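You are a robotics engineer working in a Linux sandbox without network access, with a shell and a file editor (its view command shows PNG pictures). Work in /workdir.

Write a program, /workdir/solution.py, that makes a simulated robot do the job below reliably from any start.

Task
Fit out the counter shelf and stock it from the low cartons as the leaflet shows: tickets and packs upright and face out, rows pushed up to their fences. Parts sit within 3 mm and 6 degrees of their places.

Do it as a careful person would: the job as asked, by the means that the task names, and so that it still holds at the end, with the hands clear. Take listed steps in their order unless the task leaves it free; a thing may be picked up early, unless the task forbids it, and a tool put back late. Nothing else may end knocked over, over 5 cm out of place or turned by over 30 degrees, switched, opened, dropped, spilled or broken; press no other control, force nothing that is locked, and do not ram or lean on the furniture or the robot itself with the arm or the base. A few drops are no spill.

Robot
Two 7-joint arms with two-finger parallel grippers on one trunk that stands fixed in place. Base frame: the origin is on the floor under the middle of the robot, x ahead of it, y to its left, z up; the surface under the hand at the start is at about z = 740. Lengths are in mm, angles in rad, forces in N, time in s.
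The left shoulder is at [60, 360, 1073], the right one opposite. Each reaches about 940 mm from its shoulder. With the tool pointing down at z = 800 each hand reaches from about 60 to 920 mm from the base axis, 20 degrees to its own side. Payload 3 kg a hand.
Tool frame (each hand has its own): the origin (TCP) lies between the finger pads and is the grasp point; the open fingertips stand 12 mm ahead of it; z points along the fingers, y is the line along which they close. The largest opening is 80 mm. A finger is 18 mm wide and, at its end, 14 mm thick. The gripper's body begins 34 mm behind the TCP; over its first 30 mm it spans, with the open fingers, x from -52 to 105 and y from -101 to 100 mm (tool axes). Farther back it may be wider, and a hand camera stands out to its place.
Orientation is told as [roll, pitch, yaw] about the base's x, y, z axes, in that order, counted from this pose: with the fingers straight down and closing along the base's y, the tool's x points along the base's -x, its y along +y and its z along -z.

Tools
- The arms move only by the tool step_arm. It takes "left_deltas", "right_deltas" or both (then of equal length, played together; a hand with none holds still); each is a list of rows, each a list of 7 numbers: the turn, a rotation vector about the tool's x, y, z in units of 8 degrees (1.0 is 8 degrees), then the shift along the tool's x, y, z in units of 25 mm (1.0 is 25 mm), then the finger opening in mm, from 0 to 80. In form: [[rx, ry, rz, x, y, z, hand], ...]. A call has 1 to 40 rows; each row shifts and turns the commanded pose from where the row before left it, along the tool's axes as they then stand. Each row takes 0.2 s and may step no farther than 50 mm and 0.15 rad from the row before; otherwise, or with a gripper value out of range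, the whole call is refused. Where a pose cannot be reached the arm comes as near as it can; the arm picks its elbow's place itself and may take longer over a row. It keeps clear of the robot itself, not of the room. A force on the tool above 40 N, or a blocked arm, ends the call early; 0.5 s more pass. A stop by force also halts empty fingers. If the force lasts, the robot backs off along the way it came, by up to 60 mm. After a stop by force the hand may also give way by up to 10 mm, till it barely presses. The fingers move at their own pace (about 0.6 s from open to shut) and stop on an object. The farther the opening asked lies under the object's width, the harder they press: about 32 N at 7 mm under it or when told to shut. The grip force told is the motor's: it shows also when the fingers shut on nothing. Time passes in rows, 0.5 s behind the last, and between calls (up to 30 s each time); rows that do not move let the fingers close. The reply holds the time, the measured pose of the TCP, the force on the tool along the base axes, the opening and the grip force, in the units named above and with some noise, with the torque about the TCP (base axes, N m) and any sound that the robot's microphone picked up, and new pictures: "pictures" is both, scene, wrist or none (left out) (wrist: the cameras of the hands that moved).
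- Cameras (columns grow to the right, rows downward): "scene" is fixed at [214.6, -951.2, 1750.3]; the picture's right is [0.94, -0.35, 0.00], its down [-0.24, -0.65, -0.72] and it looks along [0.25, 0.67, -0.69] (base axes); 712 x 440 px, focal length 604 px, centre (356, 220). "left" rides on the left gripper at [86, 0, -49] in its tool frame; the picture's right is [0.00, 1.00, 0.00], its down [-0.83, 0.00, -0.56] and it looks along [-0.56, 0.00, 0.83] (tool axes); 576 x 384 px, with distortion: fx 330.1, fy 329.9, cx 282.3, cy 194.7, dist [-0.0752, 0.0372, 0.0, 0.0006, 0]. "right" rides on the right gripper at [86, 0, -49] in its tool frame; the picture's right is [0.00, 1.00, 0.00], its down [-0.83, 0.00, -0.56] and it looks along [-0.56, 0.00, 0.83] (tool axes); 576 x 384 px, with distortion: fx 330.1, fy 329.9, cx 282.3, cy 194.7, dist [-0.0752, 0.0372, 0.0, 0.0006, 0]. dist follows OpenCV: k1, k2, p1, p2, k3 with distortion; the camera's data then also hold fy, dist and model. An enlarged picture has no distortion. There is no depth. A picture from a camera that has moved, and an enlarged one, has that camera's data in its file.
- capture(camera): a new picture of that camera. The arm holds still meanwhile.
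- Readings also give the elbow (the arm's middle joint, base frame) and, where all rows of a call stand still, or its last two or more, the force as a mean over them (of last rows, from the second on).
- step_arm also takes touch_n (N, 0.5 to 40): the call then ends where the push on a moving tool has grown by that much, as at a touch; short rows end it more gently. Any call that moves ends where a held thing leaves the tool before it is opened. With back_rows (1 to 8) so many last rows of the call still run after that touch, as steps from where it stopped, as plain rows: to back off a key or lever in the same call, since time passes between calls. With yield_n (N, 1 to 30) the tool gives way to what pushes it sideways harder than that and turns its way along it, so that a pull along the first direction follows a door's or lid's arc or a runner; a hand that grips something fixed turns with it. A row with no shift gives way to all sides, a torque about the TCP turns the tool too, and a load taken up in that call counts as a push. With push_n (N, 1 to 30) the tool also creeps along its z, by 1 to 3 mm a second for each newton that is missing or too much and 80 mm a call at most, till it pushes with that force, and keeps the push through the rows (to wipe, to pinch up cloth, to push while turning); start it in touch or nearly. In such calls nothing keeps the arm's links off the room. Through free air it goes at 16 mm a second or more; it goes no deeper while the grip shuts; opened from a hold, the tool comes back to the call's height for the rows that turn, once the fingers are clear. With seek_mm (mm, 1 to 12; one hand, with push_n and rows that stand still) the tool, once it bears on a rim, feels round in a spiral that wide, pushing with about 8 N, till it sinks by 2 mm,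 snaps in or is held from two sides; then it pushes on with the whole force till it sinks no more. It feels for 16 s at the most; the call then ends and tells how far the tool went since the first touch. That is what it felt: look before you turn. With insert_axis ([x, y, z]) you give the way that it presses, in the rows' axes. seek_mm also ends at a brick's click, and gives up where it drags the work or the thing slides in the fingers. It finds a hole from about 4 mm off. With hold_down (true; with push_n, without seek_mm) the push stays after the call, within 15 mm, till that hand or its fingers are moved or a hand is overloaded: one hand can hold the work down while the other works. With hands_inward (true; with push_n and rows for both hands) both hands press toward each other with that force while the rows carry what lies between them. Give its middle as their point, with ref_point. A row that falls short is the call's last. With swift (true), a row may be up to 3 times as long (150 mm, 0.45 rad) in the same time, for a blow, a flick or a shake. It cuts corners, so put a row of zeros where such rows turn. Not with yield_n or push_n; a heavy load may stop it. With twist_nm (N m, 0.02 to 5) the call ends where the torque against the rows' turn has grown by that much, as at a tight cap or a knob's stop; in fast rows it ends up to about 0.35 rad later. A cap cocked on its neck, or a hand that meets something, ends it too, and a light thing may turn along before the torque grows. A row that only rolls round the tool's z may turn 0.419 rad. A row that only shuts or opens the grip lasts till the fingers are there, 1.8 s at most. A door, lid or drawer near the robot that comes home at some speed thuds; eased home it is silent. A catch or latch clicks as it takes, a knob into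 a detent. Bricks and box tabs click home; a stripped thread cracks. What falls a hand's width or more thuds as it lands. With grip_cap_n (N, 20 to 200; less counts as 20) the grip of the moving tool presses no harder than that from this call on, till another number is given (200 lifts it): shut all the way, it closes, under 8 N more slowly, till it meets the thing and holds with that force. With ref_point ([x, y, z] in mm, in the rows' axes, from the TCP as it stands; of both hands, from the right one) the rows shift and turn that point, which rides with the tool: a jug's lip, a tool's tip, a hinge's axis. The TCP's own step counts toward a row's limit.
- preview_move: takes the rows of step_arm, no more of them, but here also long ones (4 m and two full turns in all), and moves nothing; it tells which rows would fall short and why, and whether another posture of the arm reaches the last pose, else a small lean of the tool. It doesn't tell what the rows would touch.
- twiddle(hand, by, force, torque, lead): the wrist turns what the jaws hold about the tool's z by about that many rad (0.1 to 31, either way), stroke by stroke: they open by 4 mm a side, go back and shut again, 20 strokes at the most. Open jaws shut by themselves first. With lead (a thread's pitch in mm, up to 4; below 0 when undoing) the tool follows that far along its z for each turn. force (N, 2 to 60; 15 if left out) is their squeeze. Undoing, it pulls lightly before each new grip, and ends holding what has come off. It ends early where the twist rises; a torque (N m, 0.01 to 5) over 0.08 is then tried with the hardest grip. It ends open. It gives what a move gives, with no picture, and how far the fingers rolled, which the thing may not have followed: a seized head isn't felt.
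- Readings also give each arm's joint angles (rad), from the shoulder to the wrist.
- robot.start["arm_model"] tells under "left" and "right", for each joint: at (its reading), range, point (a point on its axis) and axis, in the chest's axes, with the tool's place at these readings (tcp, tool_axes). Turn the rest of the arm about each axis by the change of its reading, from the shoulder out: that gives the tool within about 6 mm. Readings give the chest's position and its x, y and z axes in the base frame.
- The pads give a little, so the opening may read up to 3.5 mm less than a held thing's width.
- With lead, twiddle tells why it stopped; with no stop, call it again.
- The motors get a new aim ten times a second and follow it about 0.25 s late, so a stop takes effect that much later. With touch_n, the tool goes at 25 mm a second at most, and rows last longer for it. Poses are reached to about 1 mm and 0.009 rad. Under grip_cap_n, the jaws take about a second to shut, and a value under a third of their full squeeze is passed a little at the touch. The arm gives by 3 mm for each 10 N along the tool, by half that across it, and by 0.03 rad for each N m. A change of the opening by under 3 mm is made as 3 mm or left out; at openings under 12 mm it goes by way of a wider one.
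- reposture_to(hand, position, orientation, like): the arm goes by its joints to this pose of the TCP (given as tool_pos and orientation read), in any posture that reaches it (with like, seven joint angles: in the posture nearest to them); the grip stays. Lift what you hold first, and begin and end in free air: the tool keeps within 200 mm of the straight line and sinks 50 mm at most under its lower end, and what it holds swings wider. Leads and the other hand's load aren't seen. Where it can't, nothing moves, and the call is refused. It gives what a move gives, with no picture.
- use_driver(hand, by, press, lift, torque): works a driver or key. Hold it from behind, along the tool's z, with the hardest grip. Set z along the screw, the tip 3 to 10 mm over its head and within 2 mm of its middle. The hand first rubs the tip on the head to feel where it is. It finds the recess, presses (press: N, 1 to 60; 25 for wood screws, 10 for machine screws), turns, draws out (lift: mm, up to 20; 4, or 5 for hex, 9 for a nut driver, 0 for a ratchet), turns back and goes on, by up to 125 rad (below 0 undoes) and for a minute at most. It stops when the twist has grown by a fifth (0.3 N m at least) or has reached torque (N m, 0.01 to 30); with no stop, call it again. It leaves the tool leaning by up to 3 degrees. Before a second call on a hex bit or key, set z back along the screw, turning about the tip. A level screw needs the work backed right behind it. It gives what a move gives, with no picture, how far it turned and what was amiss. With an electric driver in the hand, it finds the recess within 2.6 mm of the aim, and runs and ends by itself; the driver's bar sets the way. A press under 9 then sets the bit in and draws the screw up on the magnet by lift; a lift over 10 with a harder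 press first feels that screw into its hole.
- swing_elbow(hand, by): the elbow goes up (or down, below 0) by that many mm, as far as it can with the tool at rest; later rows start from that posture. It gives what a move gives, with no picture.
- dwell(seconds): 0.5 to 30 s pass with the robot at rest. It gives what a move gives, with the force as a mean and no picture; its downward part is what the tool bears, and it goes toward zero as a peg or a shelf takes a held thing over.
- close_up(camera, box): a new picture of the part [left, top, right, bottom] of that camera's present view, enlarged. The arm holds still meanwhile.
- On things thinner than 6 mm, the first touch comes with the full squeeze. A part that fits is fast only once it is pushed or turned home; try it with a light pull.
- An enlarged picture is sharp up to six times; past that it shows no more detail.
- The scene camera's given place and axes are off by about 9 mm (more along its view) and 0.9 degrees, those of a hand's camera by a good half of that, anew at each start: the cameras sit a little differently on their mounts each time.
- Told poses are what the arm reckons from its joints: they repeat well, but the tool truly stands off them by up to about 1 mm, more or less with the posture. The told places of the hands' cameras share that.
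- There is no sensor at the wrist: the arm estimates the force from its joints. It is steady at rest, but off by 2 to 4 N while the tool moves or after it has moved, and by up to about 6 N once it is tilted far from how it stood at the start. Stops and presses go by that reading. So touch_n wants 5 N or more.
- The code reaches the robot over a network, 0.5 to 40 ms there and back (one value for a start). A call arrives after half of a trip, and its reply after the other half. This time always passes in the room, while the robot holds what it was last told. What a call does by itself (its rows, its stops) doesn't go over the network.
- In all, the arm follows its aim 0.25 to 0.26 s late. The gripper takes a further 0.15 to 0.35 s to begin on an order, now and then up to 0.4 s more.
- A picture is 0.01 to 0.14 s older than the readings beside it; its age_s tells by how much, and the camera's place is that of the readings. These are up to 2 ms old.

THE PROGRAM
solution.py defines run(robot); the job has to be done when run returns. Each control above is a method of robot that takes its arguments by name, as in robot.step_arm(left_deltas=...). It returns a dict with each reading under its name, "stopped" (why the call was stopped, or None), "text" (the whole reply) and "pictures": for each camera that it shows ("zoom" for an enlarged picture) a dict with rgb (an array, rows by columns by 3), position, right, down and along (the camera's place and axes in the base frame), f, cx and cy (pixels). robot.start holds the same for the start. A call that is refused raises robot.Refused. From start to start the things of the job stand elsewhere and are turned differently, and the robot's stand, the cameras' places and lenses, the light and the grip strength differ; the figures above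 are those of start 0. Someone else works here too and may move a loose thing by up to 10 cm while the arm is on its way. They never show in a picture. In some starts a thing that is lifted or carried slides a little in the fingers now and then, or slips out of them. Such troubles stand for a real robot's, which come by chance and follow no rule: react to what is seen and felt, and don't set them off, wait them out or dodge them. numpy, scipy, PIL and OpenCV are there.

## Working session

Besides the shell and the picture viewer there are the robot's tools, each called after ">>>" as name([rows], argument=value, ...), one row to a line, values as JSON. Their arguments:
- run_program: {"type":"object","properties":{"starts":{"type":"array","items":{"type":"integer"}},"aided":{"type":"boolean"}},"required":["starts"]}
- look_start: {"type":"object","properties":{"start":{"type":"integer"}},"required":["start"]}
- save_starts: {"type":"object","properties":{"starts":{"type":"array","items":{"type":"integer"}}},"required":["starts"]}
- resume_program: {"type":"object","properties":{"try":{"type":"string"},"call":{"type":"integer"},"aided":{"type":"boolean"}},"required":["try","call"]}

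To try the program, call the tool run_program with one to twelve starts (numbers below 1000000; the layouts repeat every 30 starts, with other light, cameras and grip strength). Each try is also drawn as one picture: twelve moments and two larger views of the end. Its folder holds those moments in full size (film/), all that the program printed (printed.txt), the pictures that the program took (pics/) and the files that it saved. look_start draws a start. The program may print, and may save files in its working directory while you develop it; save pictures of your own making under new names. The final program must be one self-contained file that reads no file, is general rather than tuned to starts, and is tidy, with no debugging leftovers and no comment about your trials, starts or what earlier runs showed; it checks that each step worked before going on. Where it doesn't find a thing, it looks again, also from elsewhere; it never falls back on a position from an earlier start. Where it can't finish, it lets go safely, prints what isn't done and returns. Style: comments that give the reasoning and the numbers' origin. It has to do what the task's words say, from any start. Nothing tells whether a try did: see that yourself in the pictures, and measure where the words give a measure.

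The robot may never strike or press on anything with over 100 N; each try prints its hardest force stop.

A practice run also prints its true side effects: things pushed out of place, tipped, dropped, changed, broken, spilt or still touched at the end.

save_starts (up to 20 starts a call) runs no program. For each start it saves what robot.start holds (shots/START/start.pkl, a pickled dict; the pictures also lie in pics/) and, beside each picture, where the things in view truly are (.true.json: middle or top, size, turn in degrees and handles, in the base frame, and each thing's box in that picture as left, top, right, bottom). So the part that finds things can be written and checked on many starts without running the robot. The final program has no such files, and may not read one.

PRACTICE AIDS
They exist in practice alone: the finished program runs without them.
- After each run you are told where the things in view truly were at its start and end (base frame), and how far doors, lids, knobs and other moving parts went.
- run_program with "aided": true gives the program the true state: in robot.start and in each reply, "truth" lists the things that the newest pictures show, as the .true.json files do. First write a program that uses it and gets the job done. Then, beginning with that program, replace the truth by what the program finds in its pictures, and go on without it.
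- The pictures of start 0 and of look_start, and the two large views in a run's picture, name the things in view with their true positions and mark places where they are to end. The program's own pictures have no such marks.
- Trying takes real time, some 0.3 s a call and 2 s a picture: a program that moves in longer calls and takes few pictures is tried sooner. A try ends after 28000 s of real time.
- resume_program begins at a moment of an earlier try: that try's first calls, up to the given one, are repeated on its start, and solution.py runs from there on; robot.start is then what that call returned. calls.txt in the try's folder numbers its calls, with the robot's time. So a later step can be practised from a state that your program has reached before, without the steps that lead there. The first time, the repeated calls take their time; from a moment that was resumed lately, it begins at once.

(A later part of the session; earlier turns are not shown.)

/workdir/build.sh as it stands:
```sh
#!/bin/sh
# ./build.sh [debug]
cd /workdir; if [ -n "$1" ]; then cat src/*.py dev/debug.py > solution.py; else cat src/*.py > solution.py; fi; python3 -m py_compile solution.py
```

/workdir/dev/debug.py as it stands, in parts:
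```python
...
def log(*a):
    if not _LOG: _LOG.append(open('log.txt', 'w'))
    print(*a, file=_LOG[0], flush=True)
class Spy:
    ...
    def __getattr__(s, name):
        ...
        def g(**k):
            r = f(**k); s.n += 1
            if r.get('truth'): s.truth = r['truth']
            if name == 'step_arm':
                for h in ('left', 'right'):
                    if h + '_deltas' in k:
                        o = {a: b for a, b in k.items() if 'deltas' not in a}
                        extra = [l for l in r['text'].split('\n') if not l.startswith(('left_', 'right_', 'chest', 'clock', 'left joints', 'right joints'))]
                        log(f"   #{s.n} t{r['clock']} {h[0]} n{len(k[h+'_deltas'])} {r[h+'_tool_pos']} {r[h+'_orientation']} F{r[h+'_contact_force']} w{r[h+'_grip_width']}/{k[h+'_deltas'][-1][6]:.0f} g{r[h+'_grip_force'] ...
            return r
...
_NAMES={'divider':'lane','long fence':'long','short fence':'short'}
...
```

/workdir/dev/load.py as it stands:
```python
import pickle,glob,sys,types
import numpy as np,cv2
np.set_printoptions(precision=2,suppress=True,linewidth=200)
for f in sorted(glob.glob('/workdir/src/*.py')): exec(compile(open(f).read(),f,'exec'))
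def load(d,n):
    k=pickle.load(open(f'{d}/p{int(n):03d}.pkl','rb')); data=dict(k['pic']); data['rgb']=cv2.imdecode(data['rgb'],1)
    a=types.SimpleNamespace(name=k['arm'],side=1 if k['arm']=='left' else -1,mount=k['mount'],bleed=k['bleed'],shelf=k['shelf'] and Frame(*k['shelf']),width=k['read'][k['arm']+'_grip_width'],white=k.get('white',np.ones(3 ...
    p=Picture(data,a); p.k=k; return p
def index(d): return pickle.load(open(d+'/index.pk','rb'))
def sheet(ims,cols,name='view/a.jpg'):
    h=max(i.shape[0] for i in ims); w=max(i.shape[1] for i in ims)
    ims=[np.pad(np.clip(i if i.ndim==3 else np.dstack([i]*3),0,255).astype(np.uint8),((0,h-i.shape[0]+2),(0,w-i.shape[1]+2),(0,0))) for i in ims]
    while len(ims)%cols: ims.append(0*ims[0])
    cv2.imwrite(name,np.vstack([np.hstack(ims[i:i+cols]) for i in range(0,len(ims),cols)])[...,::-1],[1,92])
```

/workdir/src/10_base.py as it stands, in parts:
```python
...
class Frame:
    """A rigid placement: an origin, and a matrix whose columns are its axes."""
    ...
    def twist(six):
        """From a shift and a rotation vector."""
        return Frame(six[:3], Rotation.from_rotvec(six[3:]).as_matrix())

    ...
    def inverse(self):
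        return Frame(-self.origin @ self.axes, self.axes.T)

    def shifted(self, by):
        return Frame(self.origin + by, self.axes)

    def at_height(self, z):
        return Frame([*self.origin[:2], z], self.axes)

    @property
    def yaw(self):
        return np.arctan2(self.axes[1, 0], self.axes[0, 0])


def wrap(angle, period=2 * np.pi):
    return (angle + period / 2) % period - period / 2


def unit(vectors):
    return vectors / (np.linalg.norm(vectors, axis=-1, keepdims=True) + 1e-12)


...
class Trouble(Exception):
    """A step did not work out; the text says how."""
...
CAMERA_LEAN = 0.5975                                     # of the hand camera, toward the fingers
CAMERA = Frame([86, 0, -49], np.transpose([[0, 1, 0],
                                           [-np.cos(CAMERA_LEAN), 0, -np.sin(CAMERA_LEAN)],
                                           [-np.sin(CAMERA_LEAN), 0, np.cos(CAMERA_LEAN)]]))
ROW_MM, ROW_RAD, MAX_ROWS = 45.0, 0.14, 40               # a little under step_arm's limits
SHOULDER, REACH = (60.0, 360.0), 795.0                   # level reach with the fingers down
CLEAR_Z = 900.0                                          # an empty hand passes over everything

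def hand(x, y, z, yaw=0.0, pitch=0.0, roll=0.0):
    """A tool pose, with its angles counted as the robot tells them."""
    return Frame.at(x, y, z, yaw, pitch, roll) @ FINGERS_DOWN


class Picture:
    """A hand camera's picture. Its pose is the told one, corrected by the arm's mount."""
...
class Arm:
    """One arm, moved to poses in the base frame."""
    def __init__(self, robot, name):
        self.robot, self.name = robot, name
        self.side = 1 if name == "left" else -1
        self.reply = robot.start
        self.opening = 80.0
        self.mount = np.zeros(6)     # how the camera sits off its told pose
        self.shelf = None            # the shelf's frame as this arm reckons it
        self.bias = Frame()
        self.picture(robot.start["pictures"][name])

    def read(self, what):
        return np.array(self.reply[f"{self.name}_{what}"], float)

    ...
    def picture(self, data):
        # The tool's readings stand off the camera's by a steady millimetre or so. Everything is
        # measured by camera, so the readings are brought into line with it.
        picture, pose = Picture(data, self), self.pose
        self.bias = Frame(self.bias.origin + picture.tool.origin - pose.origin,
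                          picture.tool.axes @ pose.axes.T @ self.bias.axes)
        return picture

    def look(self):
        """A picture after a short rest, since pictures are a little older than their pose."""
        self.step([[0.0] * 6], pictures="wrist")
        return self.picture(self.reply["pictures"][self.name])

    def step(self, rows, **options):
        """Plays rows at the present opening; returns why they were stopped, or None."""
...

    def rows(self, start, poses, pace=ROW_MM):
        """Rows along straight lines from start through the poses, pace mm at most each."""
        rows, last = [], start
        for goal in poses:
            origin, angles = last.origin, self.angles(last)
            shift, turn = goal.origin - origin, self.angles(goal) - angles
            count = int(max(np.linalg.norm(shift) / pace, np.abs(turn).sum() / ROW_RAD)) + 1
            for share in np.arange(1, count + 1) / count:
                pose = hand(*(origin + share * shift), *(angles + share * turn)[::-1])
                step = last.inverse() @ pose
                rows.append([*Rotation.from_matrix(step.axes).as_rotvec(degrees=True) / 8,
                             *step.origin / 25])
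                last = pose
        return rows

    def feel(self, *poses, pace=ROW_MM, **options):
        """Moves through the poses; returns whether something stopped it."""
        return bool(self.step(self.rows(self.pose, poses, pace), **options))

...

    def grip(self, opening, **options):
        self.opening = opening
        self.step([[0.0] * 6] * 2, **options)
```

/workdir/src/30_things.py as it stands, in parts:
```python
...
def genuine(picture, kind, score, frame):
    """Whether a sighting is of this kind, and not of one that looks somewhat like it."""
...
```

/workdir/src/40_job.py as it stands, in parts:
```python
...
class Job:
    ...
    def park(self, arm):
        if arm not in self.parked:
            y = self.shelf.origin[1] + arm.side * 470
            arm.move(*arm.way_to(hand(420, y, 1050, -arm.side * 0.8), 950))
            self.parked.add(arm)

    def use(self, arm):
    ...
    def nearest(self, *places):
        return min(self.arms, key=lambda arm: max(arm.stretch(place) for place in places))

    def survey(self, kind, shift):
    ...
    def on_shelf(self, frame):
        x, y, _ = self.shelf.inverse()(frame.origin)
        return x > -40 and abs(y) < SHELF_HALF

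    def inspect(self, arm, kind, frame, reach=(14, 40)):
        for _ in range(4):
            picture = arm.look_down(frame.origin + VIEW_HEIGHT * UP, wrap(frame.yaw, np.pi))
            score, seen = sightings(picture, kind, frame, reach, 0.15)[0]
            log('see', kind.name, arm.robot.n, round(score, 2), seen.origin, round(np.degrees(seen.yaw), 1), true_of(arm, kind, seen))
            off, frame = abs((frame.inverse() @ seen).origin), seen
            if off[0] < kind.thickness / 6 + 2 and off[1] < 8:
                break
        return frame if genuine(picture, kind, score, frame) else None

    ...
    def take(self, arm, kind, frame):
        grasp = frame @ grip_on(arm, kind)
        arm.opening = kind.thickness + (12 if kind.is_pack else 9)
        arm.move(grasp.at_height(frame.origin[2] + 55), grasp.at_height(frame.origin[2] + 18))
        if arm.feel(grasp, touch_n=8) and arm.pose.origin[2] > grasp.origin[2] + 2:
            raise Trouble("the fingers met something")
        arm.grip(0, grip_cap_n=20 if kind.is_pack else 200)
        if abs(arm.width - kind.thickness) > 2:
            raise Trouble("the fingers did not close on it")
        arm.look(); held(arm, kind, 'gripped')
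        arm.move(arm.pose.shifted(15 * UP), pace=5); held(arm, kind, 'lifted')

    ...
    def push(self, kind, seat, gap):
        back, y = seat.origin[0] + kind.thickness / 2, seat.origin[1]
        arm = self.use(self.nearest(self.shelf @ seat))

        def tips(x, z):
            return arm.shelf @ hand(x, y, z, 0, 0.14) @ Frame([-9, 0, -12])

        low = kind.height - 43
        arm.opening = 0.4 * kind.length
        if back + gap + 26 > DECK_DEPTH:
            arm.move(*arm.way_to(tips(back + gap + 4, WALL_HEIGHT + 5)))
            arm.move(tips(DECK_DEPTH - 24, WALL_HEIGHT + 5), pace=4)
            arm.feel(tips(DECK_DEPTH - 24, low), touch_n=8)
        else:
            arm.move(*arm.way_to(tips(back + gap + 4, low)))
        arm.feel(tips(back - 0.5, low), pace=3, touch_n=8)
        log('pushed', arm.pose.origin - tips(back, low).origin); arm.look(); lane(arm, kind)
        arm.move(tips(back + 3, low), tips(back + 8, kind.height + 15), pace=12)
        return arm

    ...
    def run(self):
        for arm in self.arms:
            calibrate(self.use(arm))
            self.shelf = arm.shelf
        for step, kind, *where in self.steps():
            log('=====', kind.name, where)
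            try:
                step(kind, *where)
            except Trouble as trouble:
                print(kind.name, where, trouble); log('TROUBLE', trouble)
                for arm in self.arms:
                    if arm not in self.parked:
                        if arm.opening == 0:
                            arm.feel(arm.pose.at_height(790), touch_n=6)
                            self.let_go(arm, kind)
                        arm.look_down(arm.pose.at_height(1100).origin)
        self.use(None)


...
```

```bash
cd /workdir && cat > dev/calls.sh <<'E'
#!/bin/sh
# calls.sh RUN from to
awk -v a=$2 -v b=$3 '/^   #/{n=substr($1,2)+0} n>=a&&n<=b' /workdir/runs/$1/log.txt | sed "s/{'pictures': 'wrist'}/PIC/; s/, /,/g; s/^ *//" | cut -c1-${4:-230}
E
chmod +x dev/calls.sh; dev/calls.sh 015_start16 35 39; dev/calls.sh 015_start16 100 109;  dev/calls.sh 015_start16 210 215 330; dev/calls.sh 015_start16 230 231 330; dev/calls.sh 015_start16 246 249; grep -n "40 N\|force on the tool pass\|above" runs/015_start16/log.txt | cut -c1-250; grep -E "^(105|212|230) " runs/015_start16/calls.txt
```

```text
#35 t66.0 l n1 [524.2,254.5,814.1] [-0.004,0.007,0.007] F[0.3,-0.9,-0.5] w4.0/0 g23.4  head pan,tilt: [0.209,0.969]
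#36 t66.7 l n1 [527.4,254.1,812.4] [-0.002,-0.002,-0.002] F[-1.0,-0.9,-0.4] w4.0/0 g22.8  head pan,tilt: [0.209,0.969]
#37 t69.4 l n10 [527.7,253.7,796.6] [0.003,0.0,0.004] F[0.0,-0.3,1.3] w4.0/0 g22.6 {'touch_n': 6} head pan,tilt: [0.209,0.969] stopped in row 10 (left hand): the force on the tool changed by as much as was asked; the commanded pos
touch [ 0.19 -0.48 -0.82]
#38 t70.7 l n2 [527.7,253.7,796.7] [0.003,0.0,0.004] F[0.5,-0.7,0.9] w11.9/12 g0.0  head pan,tilt: [0.209,0.969]
#39 t72.0 l n4 [527.5,253.4,841.4] [0.003,0.002,0.004] F[-0.2,0.0,-0.6] w11.9/12 g0.0  head pan,tilt: [0.209,0.969]
#100 t196.8 l n6 [309.0,203.6,806.7] [-0.007,0.002,-1.504] F[0.9,-0.8,-0.2] w11.9/12 g0.1  head pan,tilt: [0.209,0.969]
#101 t198.6 l n1 [309.0,203.7,774.5] [0.003,-0.003,-1.503] F[-0.3,-0.9,0.1] w11.9/12 g0.2 {'touch_n': 8} head pan,tilt: [0.209,0.969]
#102 t199.9 l n2 [308.9,203.7,774.5] [0.003,-0.003,-1.503] F[-0.4,-1.0,0.0] w3.0/0 g23.0 {'grip_cap_n': 200} head pan,tilt: [0.209,0.969]
#103 t200.6 l n1 [308.9,203.7,774.5] [0.003,-0.003,-1.503] F[-0.4,-0.8,0.1] w3.0/0 g22.9 PIC head pan,tilt: [0.209,0.969]
HELD gripped 103 long fence [-0.5  -1.58 -0.91] tilt 0
#104 t201.9 l n4 [309.4,203.1,788.7] [0.003,-0.003,-1.503] F[-0.2,-0.7,-0.9] w3.0/0 g22.8  head pan,tilt: [0.209,0.969]
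HELD lifted 104 long fence [-0.95 -0.95 -0.11] tilt 0
#105 t203.2 l n8 [343.1,200.1,872.2] [0.002,-0.005,-1.517] F[1.2,-0.3,-0.3] w0.0/0 g18.3  head pan,tilt: [0.209,0.969] stopped in row 3 (left hand): the held thing left the tool; the commanded pose is now the measured one
TROUBLE the left arm was stopped: stopped in row 3 (left hand): the held thing left the tool; the commanded pose is now the measured one
#106 t207.0 l n2 [342.6,200.4,789.4] [0.004,-0.003,-1.517] F[0.2,-0.4,0.6] w0.0/0 g18.0 {'touch_n': 6} head pan,tilt: [0.209,0.969]
#107 t208.1 l n2 [342.6,200.4,789.4] [0.004,-0.003,-1.517] F[0.3,-0.3,0.5] w11.9/12 g0.1  head pan,tilt: [0.209,0.969]
#108 t209.4 l n4 [342.5,200.8,833.8] [0.004,-0.003,-1.517] F[0.1,-1.1,0.0] w11.9/12 g0.1  head pan,tilt: [0.209,0.969]
#109 t211.5 l n8 [342.0,152.0,1018.3] [-0.004,0.6,-1.572] F[0.4,0.4,-2.2] w79.2/80 g0.1  head pan,tilt: [0.209,0.969]
#210 t389.0 r n8 [302.5,-237.2,864.8] [0.005,0.602,1.641] F[3.8,0.6,-0.5] w79.9/80 g0.0  head pan,tilt: [0.209,0.969]
#211 t389.7 r n1 [302.5,-237.2,864.7] [0.007,0.6,1.641] F[3.7,0.7,-0.6] w79.9/80 g0.1 PIC head pan,tilt: [0.209,0.969]
see travel pack 211 0.56 [ 305.18 -281.1   808.  ] 1.7 err [ 1.18 -0.1   0.  ] yaw 1.0 tilt 0
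#212 t392.0 r n6 [304.5,-277.8,863.1] [-0.004,0.049,1.611] F[-0.5,-0.8,-1.2] w47.9/48 g0.0  right hand out of reach,approached as far as the arm can: row 5 (row 5: joint 4 at its end (1 is at the shoulder); short by 3.0 mm and 0.052 rad) head pan,tilt: [0.209,0.969]
TROUBLE the right arm does not reach [ 305. -281.  826.]
#213 t394.0 r n7 [303.2,-235.1,1002.2] [0.007,0.59,1.566] F[2.2,1.0,-0.8] w79.9/80 g0.0  head pan,tilt: [0.209,0.969]
#214 t394.7 r n1 [303.1,-235.1,1002.1] [0.007,0.59,1.566] F[2.0,1.0,-0.6] w79.9/80 g0.1 PIC head pan,tilt: [0.209,0.969]
===== travel pack [130.0,1]
#215 t396.4 r n6 [424.1,-267.8,864.5] [0.004,0.6,1.852] F[1.9,0.7,0.7] w79.9/80 g0.0  head pan,tilt: [0.209,0.969]
#230 t419.4 r n18 [535.4,205.3,938.1] [0.004,0.368,1.571] F[1.8,1.0,-1.1] w79.9/80 g0.0  right hand out of reach,approached as far as the arm can: row 2 (row 2: the arm is stretched; short by 13.0 mm and 0.0 rad) head pan,tilt: [0.209,0.969]
TROUBLE the right arm does not reach [ 420. -420. 1050.]
#231 t420.3 r n4 [534.4,205.5,938.0] [0.004,0.37,1.571] F[2.5,0.1,-1.0] w79.9/80 g0.1  right hand out of reach,approached as far as the arm can: row 2 (row 2: the arm is stretched; short by 38.0 mm and 0.105 rad) head pan,tilt: [0.209,0.969]
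#246 t443.7 r n4 [578.7,179.8,854.1] [0.016,-0.021,1.576] F[3.6,-6.0,35.2] w35.6/0 g18.8  head pan,tilt: [0.209,0.969]
TROUBLE the right arm does not reach [575. 180. 832.]
#247 t444.6 r n2 [579.3,180.7,853.4] [0.018,-0.021,1.58] F[0.4,-0.3,-1.6] w35.6/0 g18.6 {'touch_n': 6} head pan,tilt: [0.209,0.969] stops so far: 1,the hardest at 47 N stopped in row 1 (right hand): the force on the tool passed it
#248 t446.0 r n2 [579.5,180.3,853.7] [0.018,-0.021,1.578] F[0.4,0.3,-1.5] w38.9/39 g0.1  head pan,tilt: [0.209,0.969] stops so far: 1,the hardest at 47 N
#249 t447.3 r n4 [579.6,179.9,898.3] [0.016,-0.021,1.578] F[2.2,-0.7,-0.7] w38.9/39 g0.1  head pan,tilt: [0.209,0.969] stops so far: 1,the hardest at 47 N
360:   #247 t444.6 r n2 [579.3, 180.7, 853.4] [0.018, -0.021, 1.58] F[0.4, -0.3, -1.6] w35.6/0 g18.6 {'touch_n': 6} head pan, tilt: [0.209, 0.969] stops so far: 1, the hardest at 47 N stopped in row 1 (right hand): the force on the tool passed its li
105 203.2 s step_arm
212 392.0 s step_arm
230 419.4 s step_arm
```

```bash
cd /workdir
python3 - <<'E'
s=open('src/10_base.py').read()
s=s.replace('''    @property
    def pose(self):
        roll, pitch, yaw = self.read("orientation")
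        told = hand(*self.read("tool_pos"), yaw, pitch, roll)
        return Frame(told.origin + self.bias.origin, self.bias.axes @ told.axes)
''','''    @property
    def told(self):
        return hand(*self.read("tool_pos"), *self.read("orientation")[::-1])

    @property
    def pose(self):
        return Frame(self.told.origin + self.bias.origin, self.bias.axes @ self.told.axes)
''').replace('''        picture, pose = Picture(data, self), self.pose
        self.bias = Frame(self.bias.origin + picture.tool.origin - pose.origin,
                          picture.tool.axes @ pose.axes.T @ self.bias.axes)
''','''        picture = Picture(data, self)
        self.bias = Frame(picture.tool.origin - self.told.origin, picture.tool.axes @ self.told.axes.T)
''')
open('src/10_base.py','w').write(s)
E
cat > dev/exp5.py <<'E'
def run(robot):
    robot=Spy(robot); L,R=Arm(robot,'left'),Arm(robot,'right')
    def say(a,tag):
        t=a.reply['text']; extra=[l for l in t.split('\n') if not l.startswith(('left_', 'right_', 'chest', 'clock', 'left joints', 'right joints','head'))]
        print(a.name[0],tag,a.read('tool_pos').round(),a.read('joint angles'),a.read('elbow').round(),' '.join(extra)[-110:])
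    for a,pts in ((R,[(304,-281),(270,-380)]),(L,[(341,452),(335,309)])):
        yaw=-a.side*np.pi/2
        for x,y in pts:
            a.feel(hand(420,y,950,yaw)); say(a,'pre')
            a.reply=robot.swing_elbow(hand=a.name,by=-80); say(a,'swing')
            a.feel(hand(x,y,950,yaw),hand(x,y,862,yaw)); say(a,'near')
            a.step([[0]*6]*15); say(a,'rest')
            a.feel(hand(x,y,950,yaw),hand(500,50,950,yaw),hand(500,50,880,yaw)); say(a,'shelf')
            a.feel(hand(500,50,950,yaw),hand(420,a.side*450,1050,yaw/2)); say(a,'park')
E
cat src/10_base.py src/20_shelf.py src/30_things.py src/40_job.py dev/debug.py dev/exp5.py > solution.py
```

```text
(no output)
```

>>> run_program(starts=[16])

```text
start 16: the program ran to its end; ended at 64 s after 24 calls; force stops 0; side effects: none; picture: runs/016_start16/film.png
truly, at the start (base frame, mm): lane divider middle [344.0, 145.0, 774.0], turned -86.0 degrees; lane divider middle [357.0, -54.0, 774.0], turned -86.0 degrees; lane divider middle [374.0, 147.0, 774.0], turned -86.0 degrees; lane divider middle [388.0, -52.0, 774.0], turned -86.0 degrees; long front fence middle [309.0, 192.0, 767.0], turned -86.0 degrees; blue price ticket middle [297.0, -84.0, 771.0], turned -86.0 degrees; short front fence middle [320.0, 43.0, 767.0], turned -86.0 degrees; yellow price ticket middle [280.0, 166.0, 771.0], turned -86.0 degrees; long front fence middle [330.0, -105.0, 767.0], turned -86.0 degrees; purple price ticket middle [289.0, 41.0, 771.0], turned -86.0 degrees; lavender wipes pack middle [341.0, 452.0, 787.0], turned -104.0 degrees; pocket wipes pack middle [402.0, 435.0, 777.0], turned -107.0 degrees; travel wipes pack middle [463.0, 418.0, 776.0], turned -104.0 degrees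; lavender wipes pack middle [523.0, 401.0, 787.0], turned 74.0 degrees; pocket wipes pack middle [584.0, 384.0, 777.0], turned -103.0 degrees; travel wipes pack middle [304.0, -281.0, 776.0], turned -89.0 degrees
truly, at the end (base frame, mm): lane divider middle [344.0, 145.0, 774.0], turned -86.0 degrees; lane divider middle [357.0, -54.0, 774.0], turned -86.0 degrees; lane divider middle [374.0, 147.0, 774.0], turned -86.0 degrees; lane divider middle [388.0, -52.0, 774.0], turned -86.0 degrees; long front fence middle [309.0, 192.0, 767.0], turned -86.0 degrees; blue price ticket middle [297.0, -84.0, 771.0], turned -86.0 degrees; short front fence middle [320.0, 43.0, 767.0], turned -86.0 degrees; yellow price ticket middle [280.0, 166.0, 771.0], turned -86.0 degrees; long front fence middle [330.0, -105.0, 767.0], turned -86.0 degrees; purple price ticket middle [289.0, 41.0, 771.0], turned -86.0 degrees; lavender wipes pack middle [341.0, 452.0, 787.0], turned -104.0 degrees; pocket wipes pack middle [402.0, 435.0, 777.0], turned -107.0 degrees; travel wipes pack middle [463.0, 418.0, 776.0], turned -104.0 degrees; lavender wipes pack middle [523.0, 401.0, 787.0], turned 74.0 degrees; pocket wipes pack middle [584.0, 384.0, 777.0], turned -103.0 degrees; travel wipes pack middle [304.0, -281.0, 776.0], turned -89.0 degrees
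19. -281.  950.] [ 0.28 -0.35 -0.07  2.8  -0.03  0.69 -1.34] [  31. -374. 1398.] 
r swing [ 419. -281.  950.] [ 1.32 -0.78 -1.17  2.73 -0.88  1.   -0.72] [  84. -572. 1321.] 
r near [ 305. -282.  874.] [-0.68 -1.72  1.57  3.03  1.58  1.73 -2.13] [-132. -100. 1025.]  far as the arm can: row 5 (row 5: joint 2, 4 at its end (1 is at the shoulder); short by 11.0 mm and 0.0 rad)
r rest [ 305. -281.  874.] [-0.68 -1.72  1.57  3.03  1.58  1.73 -2.13] [-132. -100. 1025.] 
r shelf [499.  50. 880.] [-1.22 -1.4   1.64  1.92  1.43  1.45 -1.56] [  29.  -39. 1122.] 
r park [ 418. -451. 1049.] [-1.54 -1.21  1.04  2.56  0.94  1.54 -1.82] [ 122.  -77. 1223.] 
r pre [ 419. -381.  949.] [-1.29 -1.14  1.28  2.71  1.13  1.29 -2.44] [  60.  -71. 1226.] 
r swing [ 419. -380.  950.] [-1.37 -1.38  1.31  2.7   1.25  1.5  -2.51] [  76.  -44. 1154.] 
r near [ 298. -380.  951.] [-1.06 -1.72  1.19  3.04  1.2   1.76 -2.54] [ -27.  -46. 1056.]  far as the arm can: row 4 (row 4: joint 2, 4 at its end (1 is at the shoulder); short by 28.0 mm and 0.0 rad)
r rest [ 298. -380.  951.] [-1.07 -1.72  1.19  3.04  1.2   1.76 -2.54] [ -26.  -46. 1056.] 
r shelf [ 297. -380.  951.] [-1.07 -1.72  1.19  3.03  1.19  1.76 -2.54] [ -26.  -45. 1056.]  far as the arm can: row 1 (row 1: joint 2, 4 at its end (1 is at the shoulder); short by 28.0 mm and 0.0 rad)
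r park [ 419. -450. 1050.] [-1.54 -1.22  1.04  2.56  0.95  1.55 -1.83] [ 123.  -76. 1221.] 
l pre [420. 451. 949.] [ 0.07 -0.35 -0.34  2.78 -0.18  0.7  -1.69] [  26.  390. 1396.] 
l swing [419. 451. 950.] [ 0.88 -0.79 -1.19  2.71 -0.9   1.01 -1.17] [ -11.  566. 1317.] 
l near [340. 451. 862.] [ 0.62 -0.52 -1.22  2.98 -0.99  0.59 -1.23] [  -3.  500. 1362.] 
l rest [340. 450. 861.] [ 0.62 -0.52 -1.22  2.98 -0.99  0.59 -1.23] [  -3.  499. 1362.] 
l shelf [500.  50. 880.] [ 1.31  0.35 -0.68  2.25  0.37  0.65 -1.22] [ 154.  210. 1347.] 
l park [ 418.  448. 1049.] [ 0.65 -0.78 -0.82  2.62 -0.59  1.18 -0.54] [ -49.  519. 1337.] 
l pre [420. 308. 948.] [ 1.05 -0.58 -0.98  2.76 -0.66  0.85 -0.94] [  52.  511. 1363.] 
l swing [420. 309. 949.] [ 1.31 -0.94 -1.24  2.72 -1.    1.13 -0.69] [  75.  610. 1282.] 
l near [334. 308. 862.] [ 0.99 -0.52 -1.11  3.03 -0.95  0.58 -0.75] [  54.  504. 1366.] 
l rest [334. 308. 862.] [ 0.99 -0.52 -1.11  3.03 -0.95  0.58 -0.75] [  55.  504. 1366.] 
l shelf [498.  48. 880.] [ 1.52  0.43 -0.89  2.24  0.54  0.69 -1.33] [ 134.  184. 1338.] 
l park [ 419.  449. 1050.] [ 0.75 -0.86 -0.9   2.61 -0.68  1.25 -0.47] [ -47.  549. 1317.]
```

```bash
cd /workdir && cat > dev/ik.py <<'E'
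exec(open('dev/load.py').read())
M=pickle.load(open('shots/0/start.pkl','rb'))['arm_model']
def fk(m,q):
    T=Frame([0,0,1072.8]); el=None
    for i in range(7):
        p=np.array(m['point'][i]); 
        if i==3: el=T(p)
        T=T@Frame(p)@Frame.twist([0,0,0,*(np.array(m['axis'][i])*(q[i]-m['at'][i]))])@Frame(-p)
    return T@Frame(m['tcp'],np.transpose(m['tool_axes'])),el
def ik(m,goal,q0,fix=None):
    lo,hi=np.transpose(m['range'])
    def r(q):
        e=goal.inverse()@fk(m,q)[0]
        return np.r_[e.origin/200,Rotation.from_matrix(e.axes).as_rotvec(),[(q[fix[0]]-fix[1])] if fix else []]
    s=least_squares(r,np.clip(q0,lo+.01,hi-.01),bounds=(lo,hi)); return s.x,np.abs(s.fun).max()
if __name__=='__main__':
  for z in (862,799,925):
    q=np.array([1.3,-.8,-1.2,2.8,-.9,.8,-.7]); print(z)
    for j5 in np.arange(-0.8,-2.5,-.2):
        q,e=ik(M['right'],hand(304,-281,z,np.pi/2),q,(4,j5)); print('  ',q,round(e,3),fk(M['right'],q)[1].round())
E
python3 dev/ik.py
```

```text
862
   [ 1.07 -0.5  -1.02  3.04 -0.81  0.62 -0.73] 0.066 [  66. -494. 1370.]
   [ 1.16 -0.63 -1.18  3.04 -1.01  0.71 -0.6 ] 0.046 [  65. -538. 1347.]
   [ 1.23 -0.82 -1.32  3.04 -1.21  0.87 -0.5 ] 0.026 [  62. -591. 1303.]
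   [ 1.28 -1.13 -1.46  3.04 -1.4   1.16 -0.41] 0.01 [  56. -654. 1215.]
   [ 1.29 -1.61 -1.6   3.04 -1.6   1.61 -0.39] 0.005 [  51. -686. 1058.]
   [ 1.29 -1.73 -1.69  3.04 -1.74  1.71 -0.39] 0.06 [  53. -681. 1013.]
   [ 1.3  -1.73 -1.78  3.04 -1.87  1.69 -0.39] 0.137 [  53. -680. 1007.]
   [ 1.29 -1.73 -1.87  3.04 -2.01  1.67 -0.39] 0.215 [  51. -678.  999.]
   [ 1.28 -1.73 -1.97  3.04 -2.16  1.63 -0.41] 0.293 [  44. -676.  991.]
799
   [ 2.19 -0.1  -2.13  3.04 -0.81  0.13 -0.71] 0.037 [ 160. -380. 1383.]
   [ 2.05 -0.11 -2.05  3.04 -1.    0.12 -0.57] 0.014 [ 158. -390. 1383.]
   [ 1.87 -0.17 -1.92  3.02 -1.2   0.17 -0.43] 0.0 [ 158. -414. 1380.]
   [ 1.7  -0.35 -1.82  2.99 -1.4   0.34 -0.31] 0.0 [ 156. -476. 1363.]
   [ 1.53 -0.76 -1.77  2.98 -1.6   0.75 -0.27] 0.0 [ 132. -593. 1290.]
   [ 1.37 -1.35 -1.83  3.   -1.8   1.32 -0.34] 0.0 [  76. -683. 1121.]
   [ 1.22 -1.73 -1.96  3.03 -1.99  1.68 -0.45] 0.014 [  26. -675.  992.]
   [ 1.21 -1.73 -2.06  3.04 -2.13  1.65 -0.46] 0.082 [  19. -672.  985.]
   [ 1.18 -1.73 -2.16  3.04 -2.28  1.62 -0.48] 0.155 [   8. -668.  978.]
925
   [ 0.99 -0.9  -0.89  3.04 -0.81  1.   -0.7 ] 0.039 [  -5. -575. 1310.]
   [ 1.11 -1.09 -1.06  3.04 -1.    1.16 -0.57] 0.019 [   8. -626. 1255.]
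   [ 1.23 -1.38 -1.22  3.03 -1.2   1.42 -0.45] 0.0 [  30. -673. 1161.]
   [ 1.33 -1.73 -1.34  3.02 -1.38  1.75 -0.36] 0.02 [  64. -685. 1042.]
   [ 1.33 -1.73 -1.42  3.04 -1.5   1.73 -0.36] 0.099 [  65. -684. 1036.]
   [ 1.35 -1.73 -1.49  3.04 -1.62  1.72 -0.35] 0.178 [  71. -684. 1030.]
   [ 1.36 -1.73 -1.57  3.04 -1.75  1.71 -0.34] 0.249 [  76. -682. 1023.]
   [ 1.37 -1.73 -1.66  3.04 -1.89  1.69 -0.34] 0.311 [  77. -681. 1016.]
   [ 1.36 -1.73 -1.76  3.04 -2.04  1.66 -0.34] 0.384 [  75. -680. 1008.]
```

```bash
cd /workdir && python3 - <<'E'
s=open('src/10_base.py').read()
a=s.index('    def rows(self'); b=s.index('    def grip(self')
s=s[:a]+'''    def between(self, start, goal, pace=ROW_MM):
        """Poses along the straight line from start to goal, a row apart."""
        angles = self.angles(start)
        shift, turn = goal.origin - start.origin, self.angles(goal) - angles
        count = int(max(np.linalg.norm(shift) / pace, np.abs(turn).sum() / ROW_RAD)) + 1
        return [hand(*(start.origin + share * shift), *(angles + share * turn)[::-1])
                for share in np.arange(1, count + 1) / count]

    def feel(self, *poses, pace=ROW_MM, **options):
        """Moves through the poses, pace mm a row at most; returns whether something stopped it."""
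        rows, last = [], self.pose
        for goal in poses:
            for pose in self.between(last, goal, pace):
                step, last = last.inverse() @ pose, pose
                rows.append([*Rotation.from_matrix(step.axes).as_rotvec(degrees=True) / 8,
                             *step.origin / 25])
        return bool(self.step(rows, **options))

    def move(self, *poses, pace=ROW_MM):
        """Moves through free air, and checks that it got there."""
        if self.feel(*poses, pace=pace):
            raise Trouble(f"the {self.name} arm was stopped: {self.reply['stopped']}")
        if np.linalg.norm(self.pose.origin - poses[-1].origin) > 6:
            raise Trouble(f"the {self.name} arm does not reach {poses[-1].origin.round()}")

    def stretch(self, place):
        """How far out from the shoulder a place lies."""
        return np.linalg.norm((place.origin - self.shoulder)[:2])

    def excess(self, pose):
        """By how much the wrist would be too far from the shoulder, or (below 0) too near."""
        offset = pose([0, 0, -WRIST_BACK]) - self.shoulder
        x, y, z = offset @ pose.axes
        span = np.hypot(z, np.hypot(x, y) - WRIST_ASIDE)
        return span - np.clip(span, *WRIST_SPAN)

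    def within_reach(self, pose):
        """The pose, moved level to or from the shoulder as far as the arm needs."""
        outward = unit((pose([0, 0, -WRIST_BACK]) - self.shoulder) * [1, 1, 0])
        for _ in range(4):
            pose = pose.shifted(-self.excess(pose) * outward)
        return pose

    def way_to(self, goal, height=CLEAR_Z):
        """The poses of a way that leads up, across at a safe height, and down."""
        up, over = (pose.at_height(max(pose.origin[2], height)) for pose in (self.pose, goal))
        return [*map(self.within_reach, [up, *self.between(up, over)]), goal]

    def take_posture(self, joints):
        """Keeps the tool's pose, with the arm as near to these joint angles as it can be."""
        try:
            self.reply = self.robot.reposture_to(
                hand=self.name, position=self.read("tool_pos").tolist(),
                orientation=self.read("orientation").tolist(), like=list(joints))
        except self.robot.Refused:
            pass

    def look_down(self, eye, yaw=0.0):
        """A picture straight down from this point, or from as near to it as the arm comes. The
        hand has to lean for that; it leans whichever way keeps the wrist within reach."""
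        tilted = [hand(0, 0, 0, yaw - self.side * turn, CAMERA_LEAN) for turn in (np.pi / 2, 0, np.pi)]
        goal = self.within_reach(min((pose.shifted(eye - pose(CAMERA(self.mount[:3]))) for pose in tilted),
                                     key=lambda pose: abs(self.excess(pose))))
        near = np.linalg.norm(goal.origin - self.pose.origin) < 30
        self.opening = 80.0
        self.move(*([goal] if near else self.way_to(goal)))
        return self.look()

'''+s[b:]
s=s.replace('''SHOULDER, REACH = (60.0, 360.0), 795.0                   # level reach with the fingers down
''','''WRIST_BACK, WRIST_ASIDE = 207.0, 88.0                    # the wrist's middle, from the TCP
WRIST_SPAN = (222.0, 712.0)                              # from the shoulder, inside the elbow's stops
NEAR, REACH = 312.0, 795.0                               # the same for the TCP with the fingers down
ELBOW_UP = (0.0, -0.4, 0.0, 2.6, 0.0, 0.9, -0.8)
ELBOW_OUT = (1.2, -0.8, -1.2, 2.7, -0.9, 1.0, -0.8)      # lets the hand come 35 mm nearer
''').replace('''        self.reply = robot.start
''','''        self.shoulder = np.array([60.0, self.side * 360.0, 1073.0])
        self.reply = robot.start
''')
open('src/10_base.py','w').write(s)
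s=open('src/40_job.py').read()
s=s.replace('''            self.parked.add(arm)
''','''            arm.take_posture(ELBOW_UP)
            self.parked.add(arm)
''').replace('''        return min(self.arms, key=lambda arm: max(arm.stretch(place) for place in places))
''','''        return min(self.arms, key=lambda arm: max(REACH if stretch < NEAR else stretch
                                                  for stretch in map(arm.stretch, places)))
''').replace('''        arm.opening = kind.thickness + (12 if kind.is_pack else 9)
''','''        arm.opening = kind.thickness + (12 if kind.is_pack else 9)
        if arm.stretch(grasp) < NEAR:
            arm.move(*arm.way_to(grasp.shifted([80, 0, 0]).at_height(980)))
            arm.take_posture(ELBOW_OUT)
            arm.move(grasp.at_height(950))
''').replace('''    def inspect(self, arm, kind, frame, reach=(14, 40)):''','''    def inspect(self, arm, kind, frame, reach=(22, 40)):''').replace('''        return frame if genuine(picture, kind, score, frame) else None''','''        return frame if genuine(picture, kind, score, frame) and (score > 0.35 or self.on_shelf(frame)) else None''').replace("tips(back - 0.5, low)","tips(back + 0.3, low)").replace('''                        if arm.opening == 0:
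''','''                        if arm.opening == 0 and arm.width > 1:
''').replace('''                        arm.look_down(arm.pose.at_height(1100).origin)
''','''                        at = arm.pose.origin
                        arm.look_down(arm.pose.at_height(1050).origin)
                        log('AFTER', arm.robot.n, at, [(t['centre'], t['yaw'], t['tilt'], t['foot_top_z']) for t in arm.robot.truth or [] if t['name'][:4] == _NAMES.get(kind.name, kind.name)[:4]])
''')
open('src/40_job.py','w').write(s)
s=open('dev/debug.py').read()
s=s.replace("'right joints'))]","'right joints', 'head', 'stops so'))]").replace('''            return r
        return g''','''            else: log(f"   #{s.n} {name}", r.get(k.get('hand','')+'_joint angles'))
            return r
        return g''')
open('dev/debug.py','w').write(s)
E
./build.sh d
```

```text
(no output)
```

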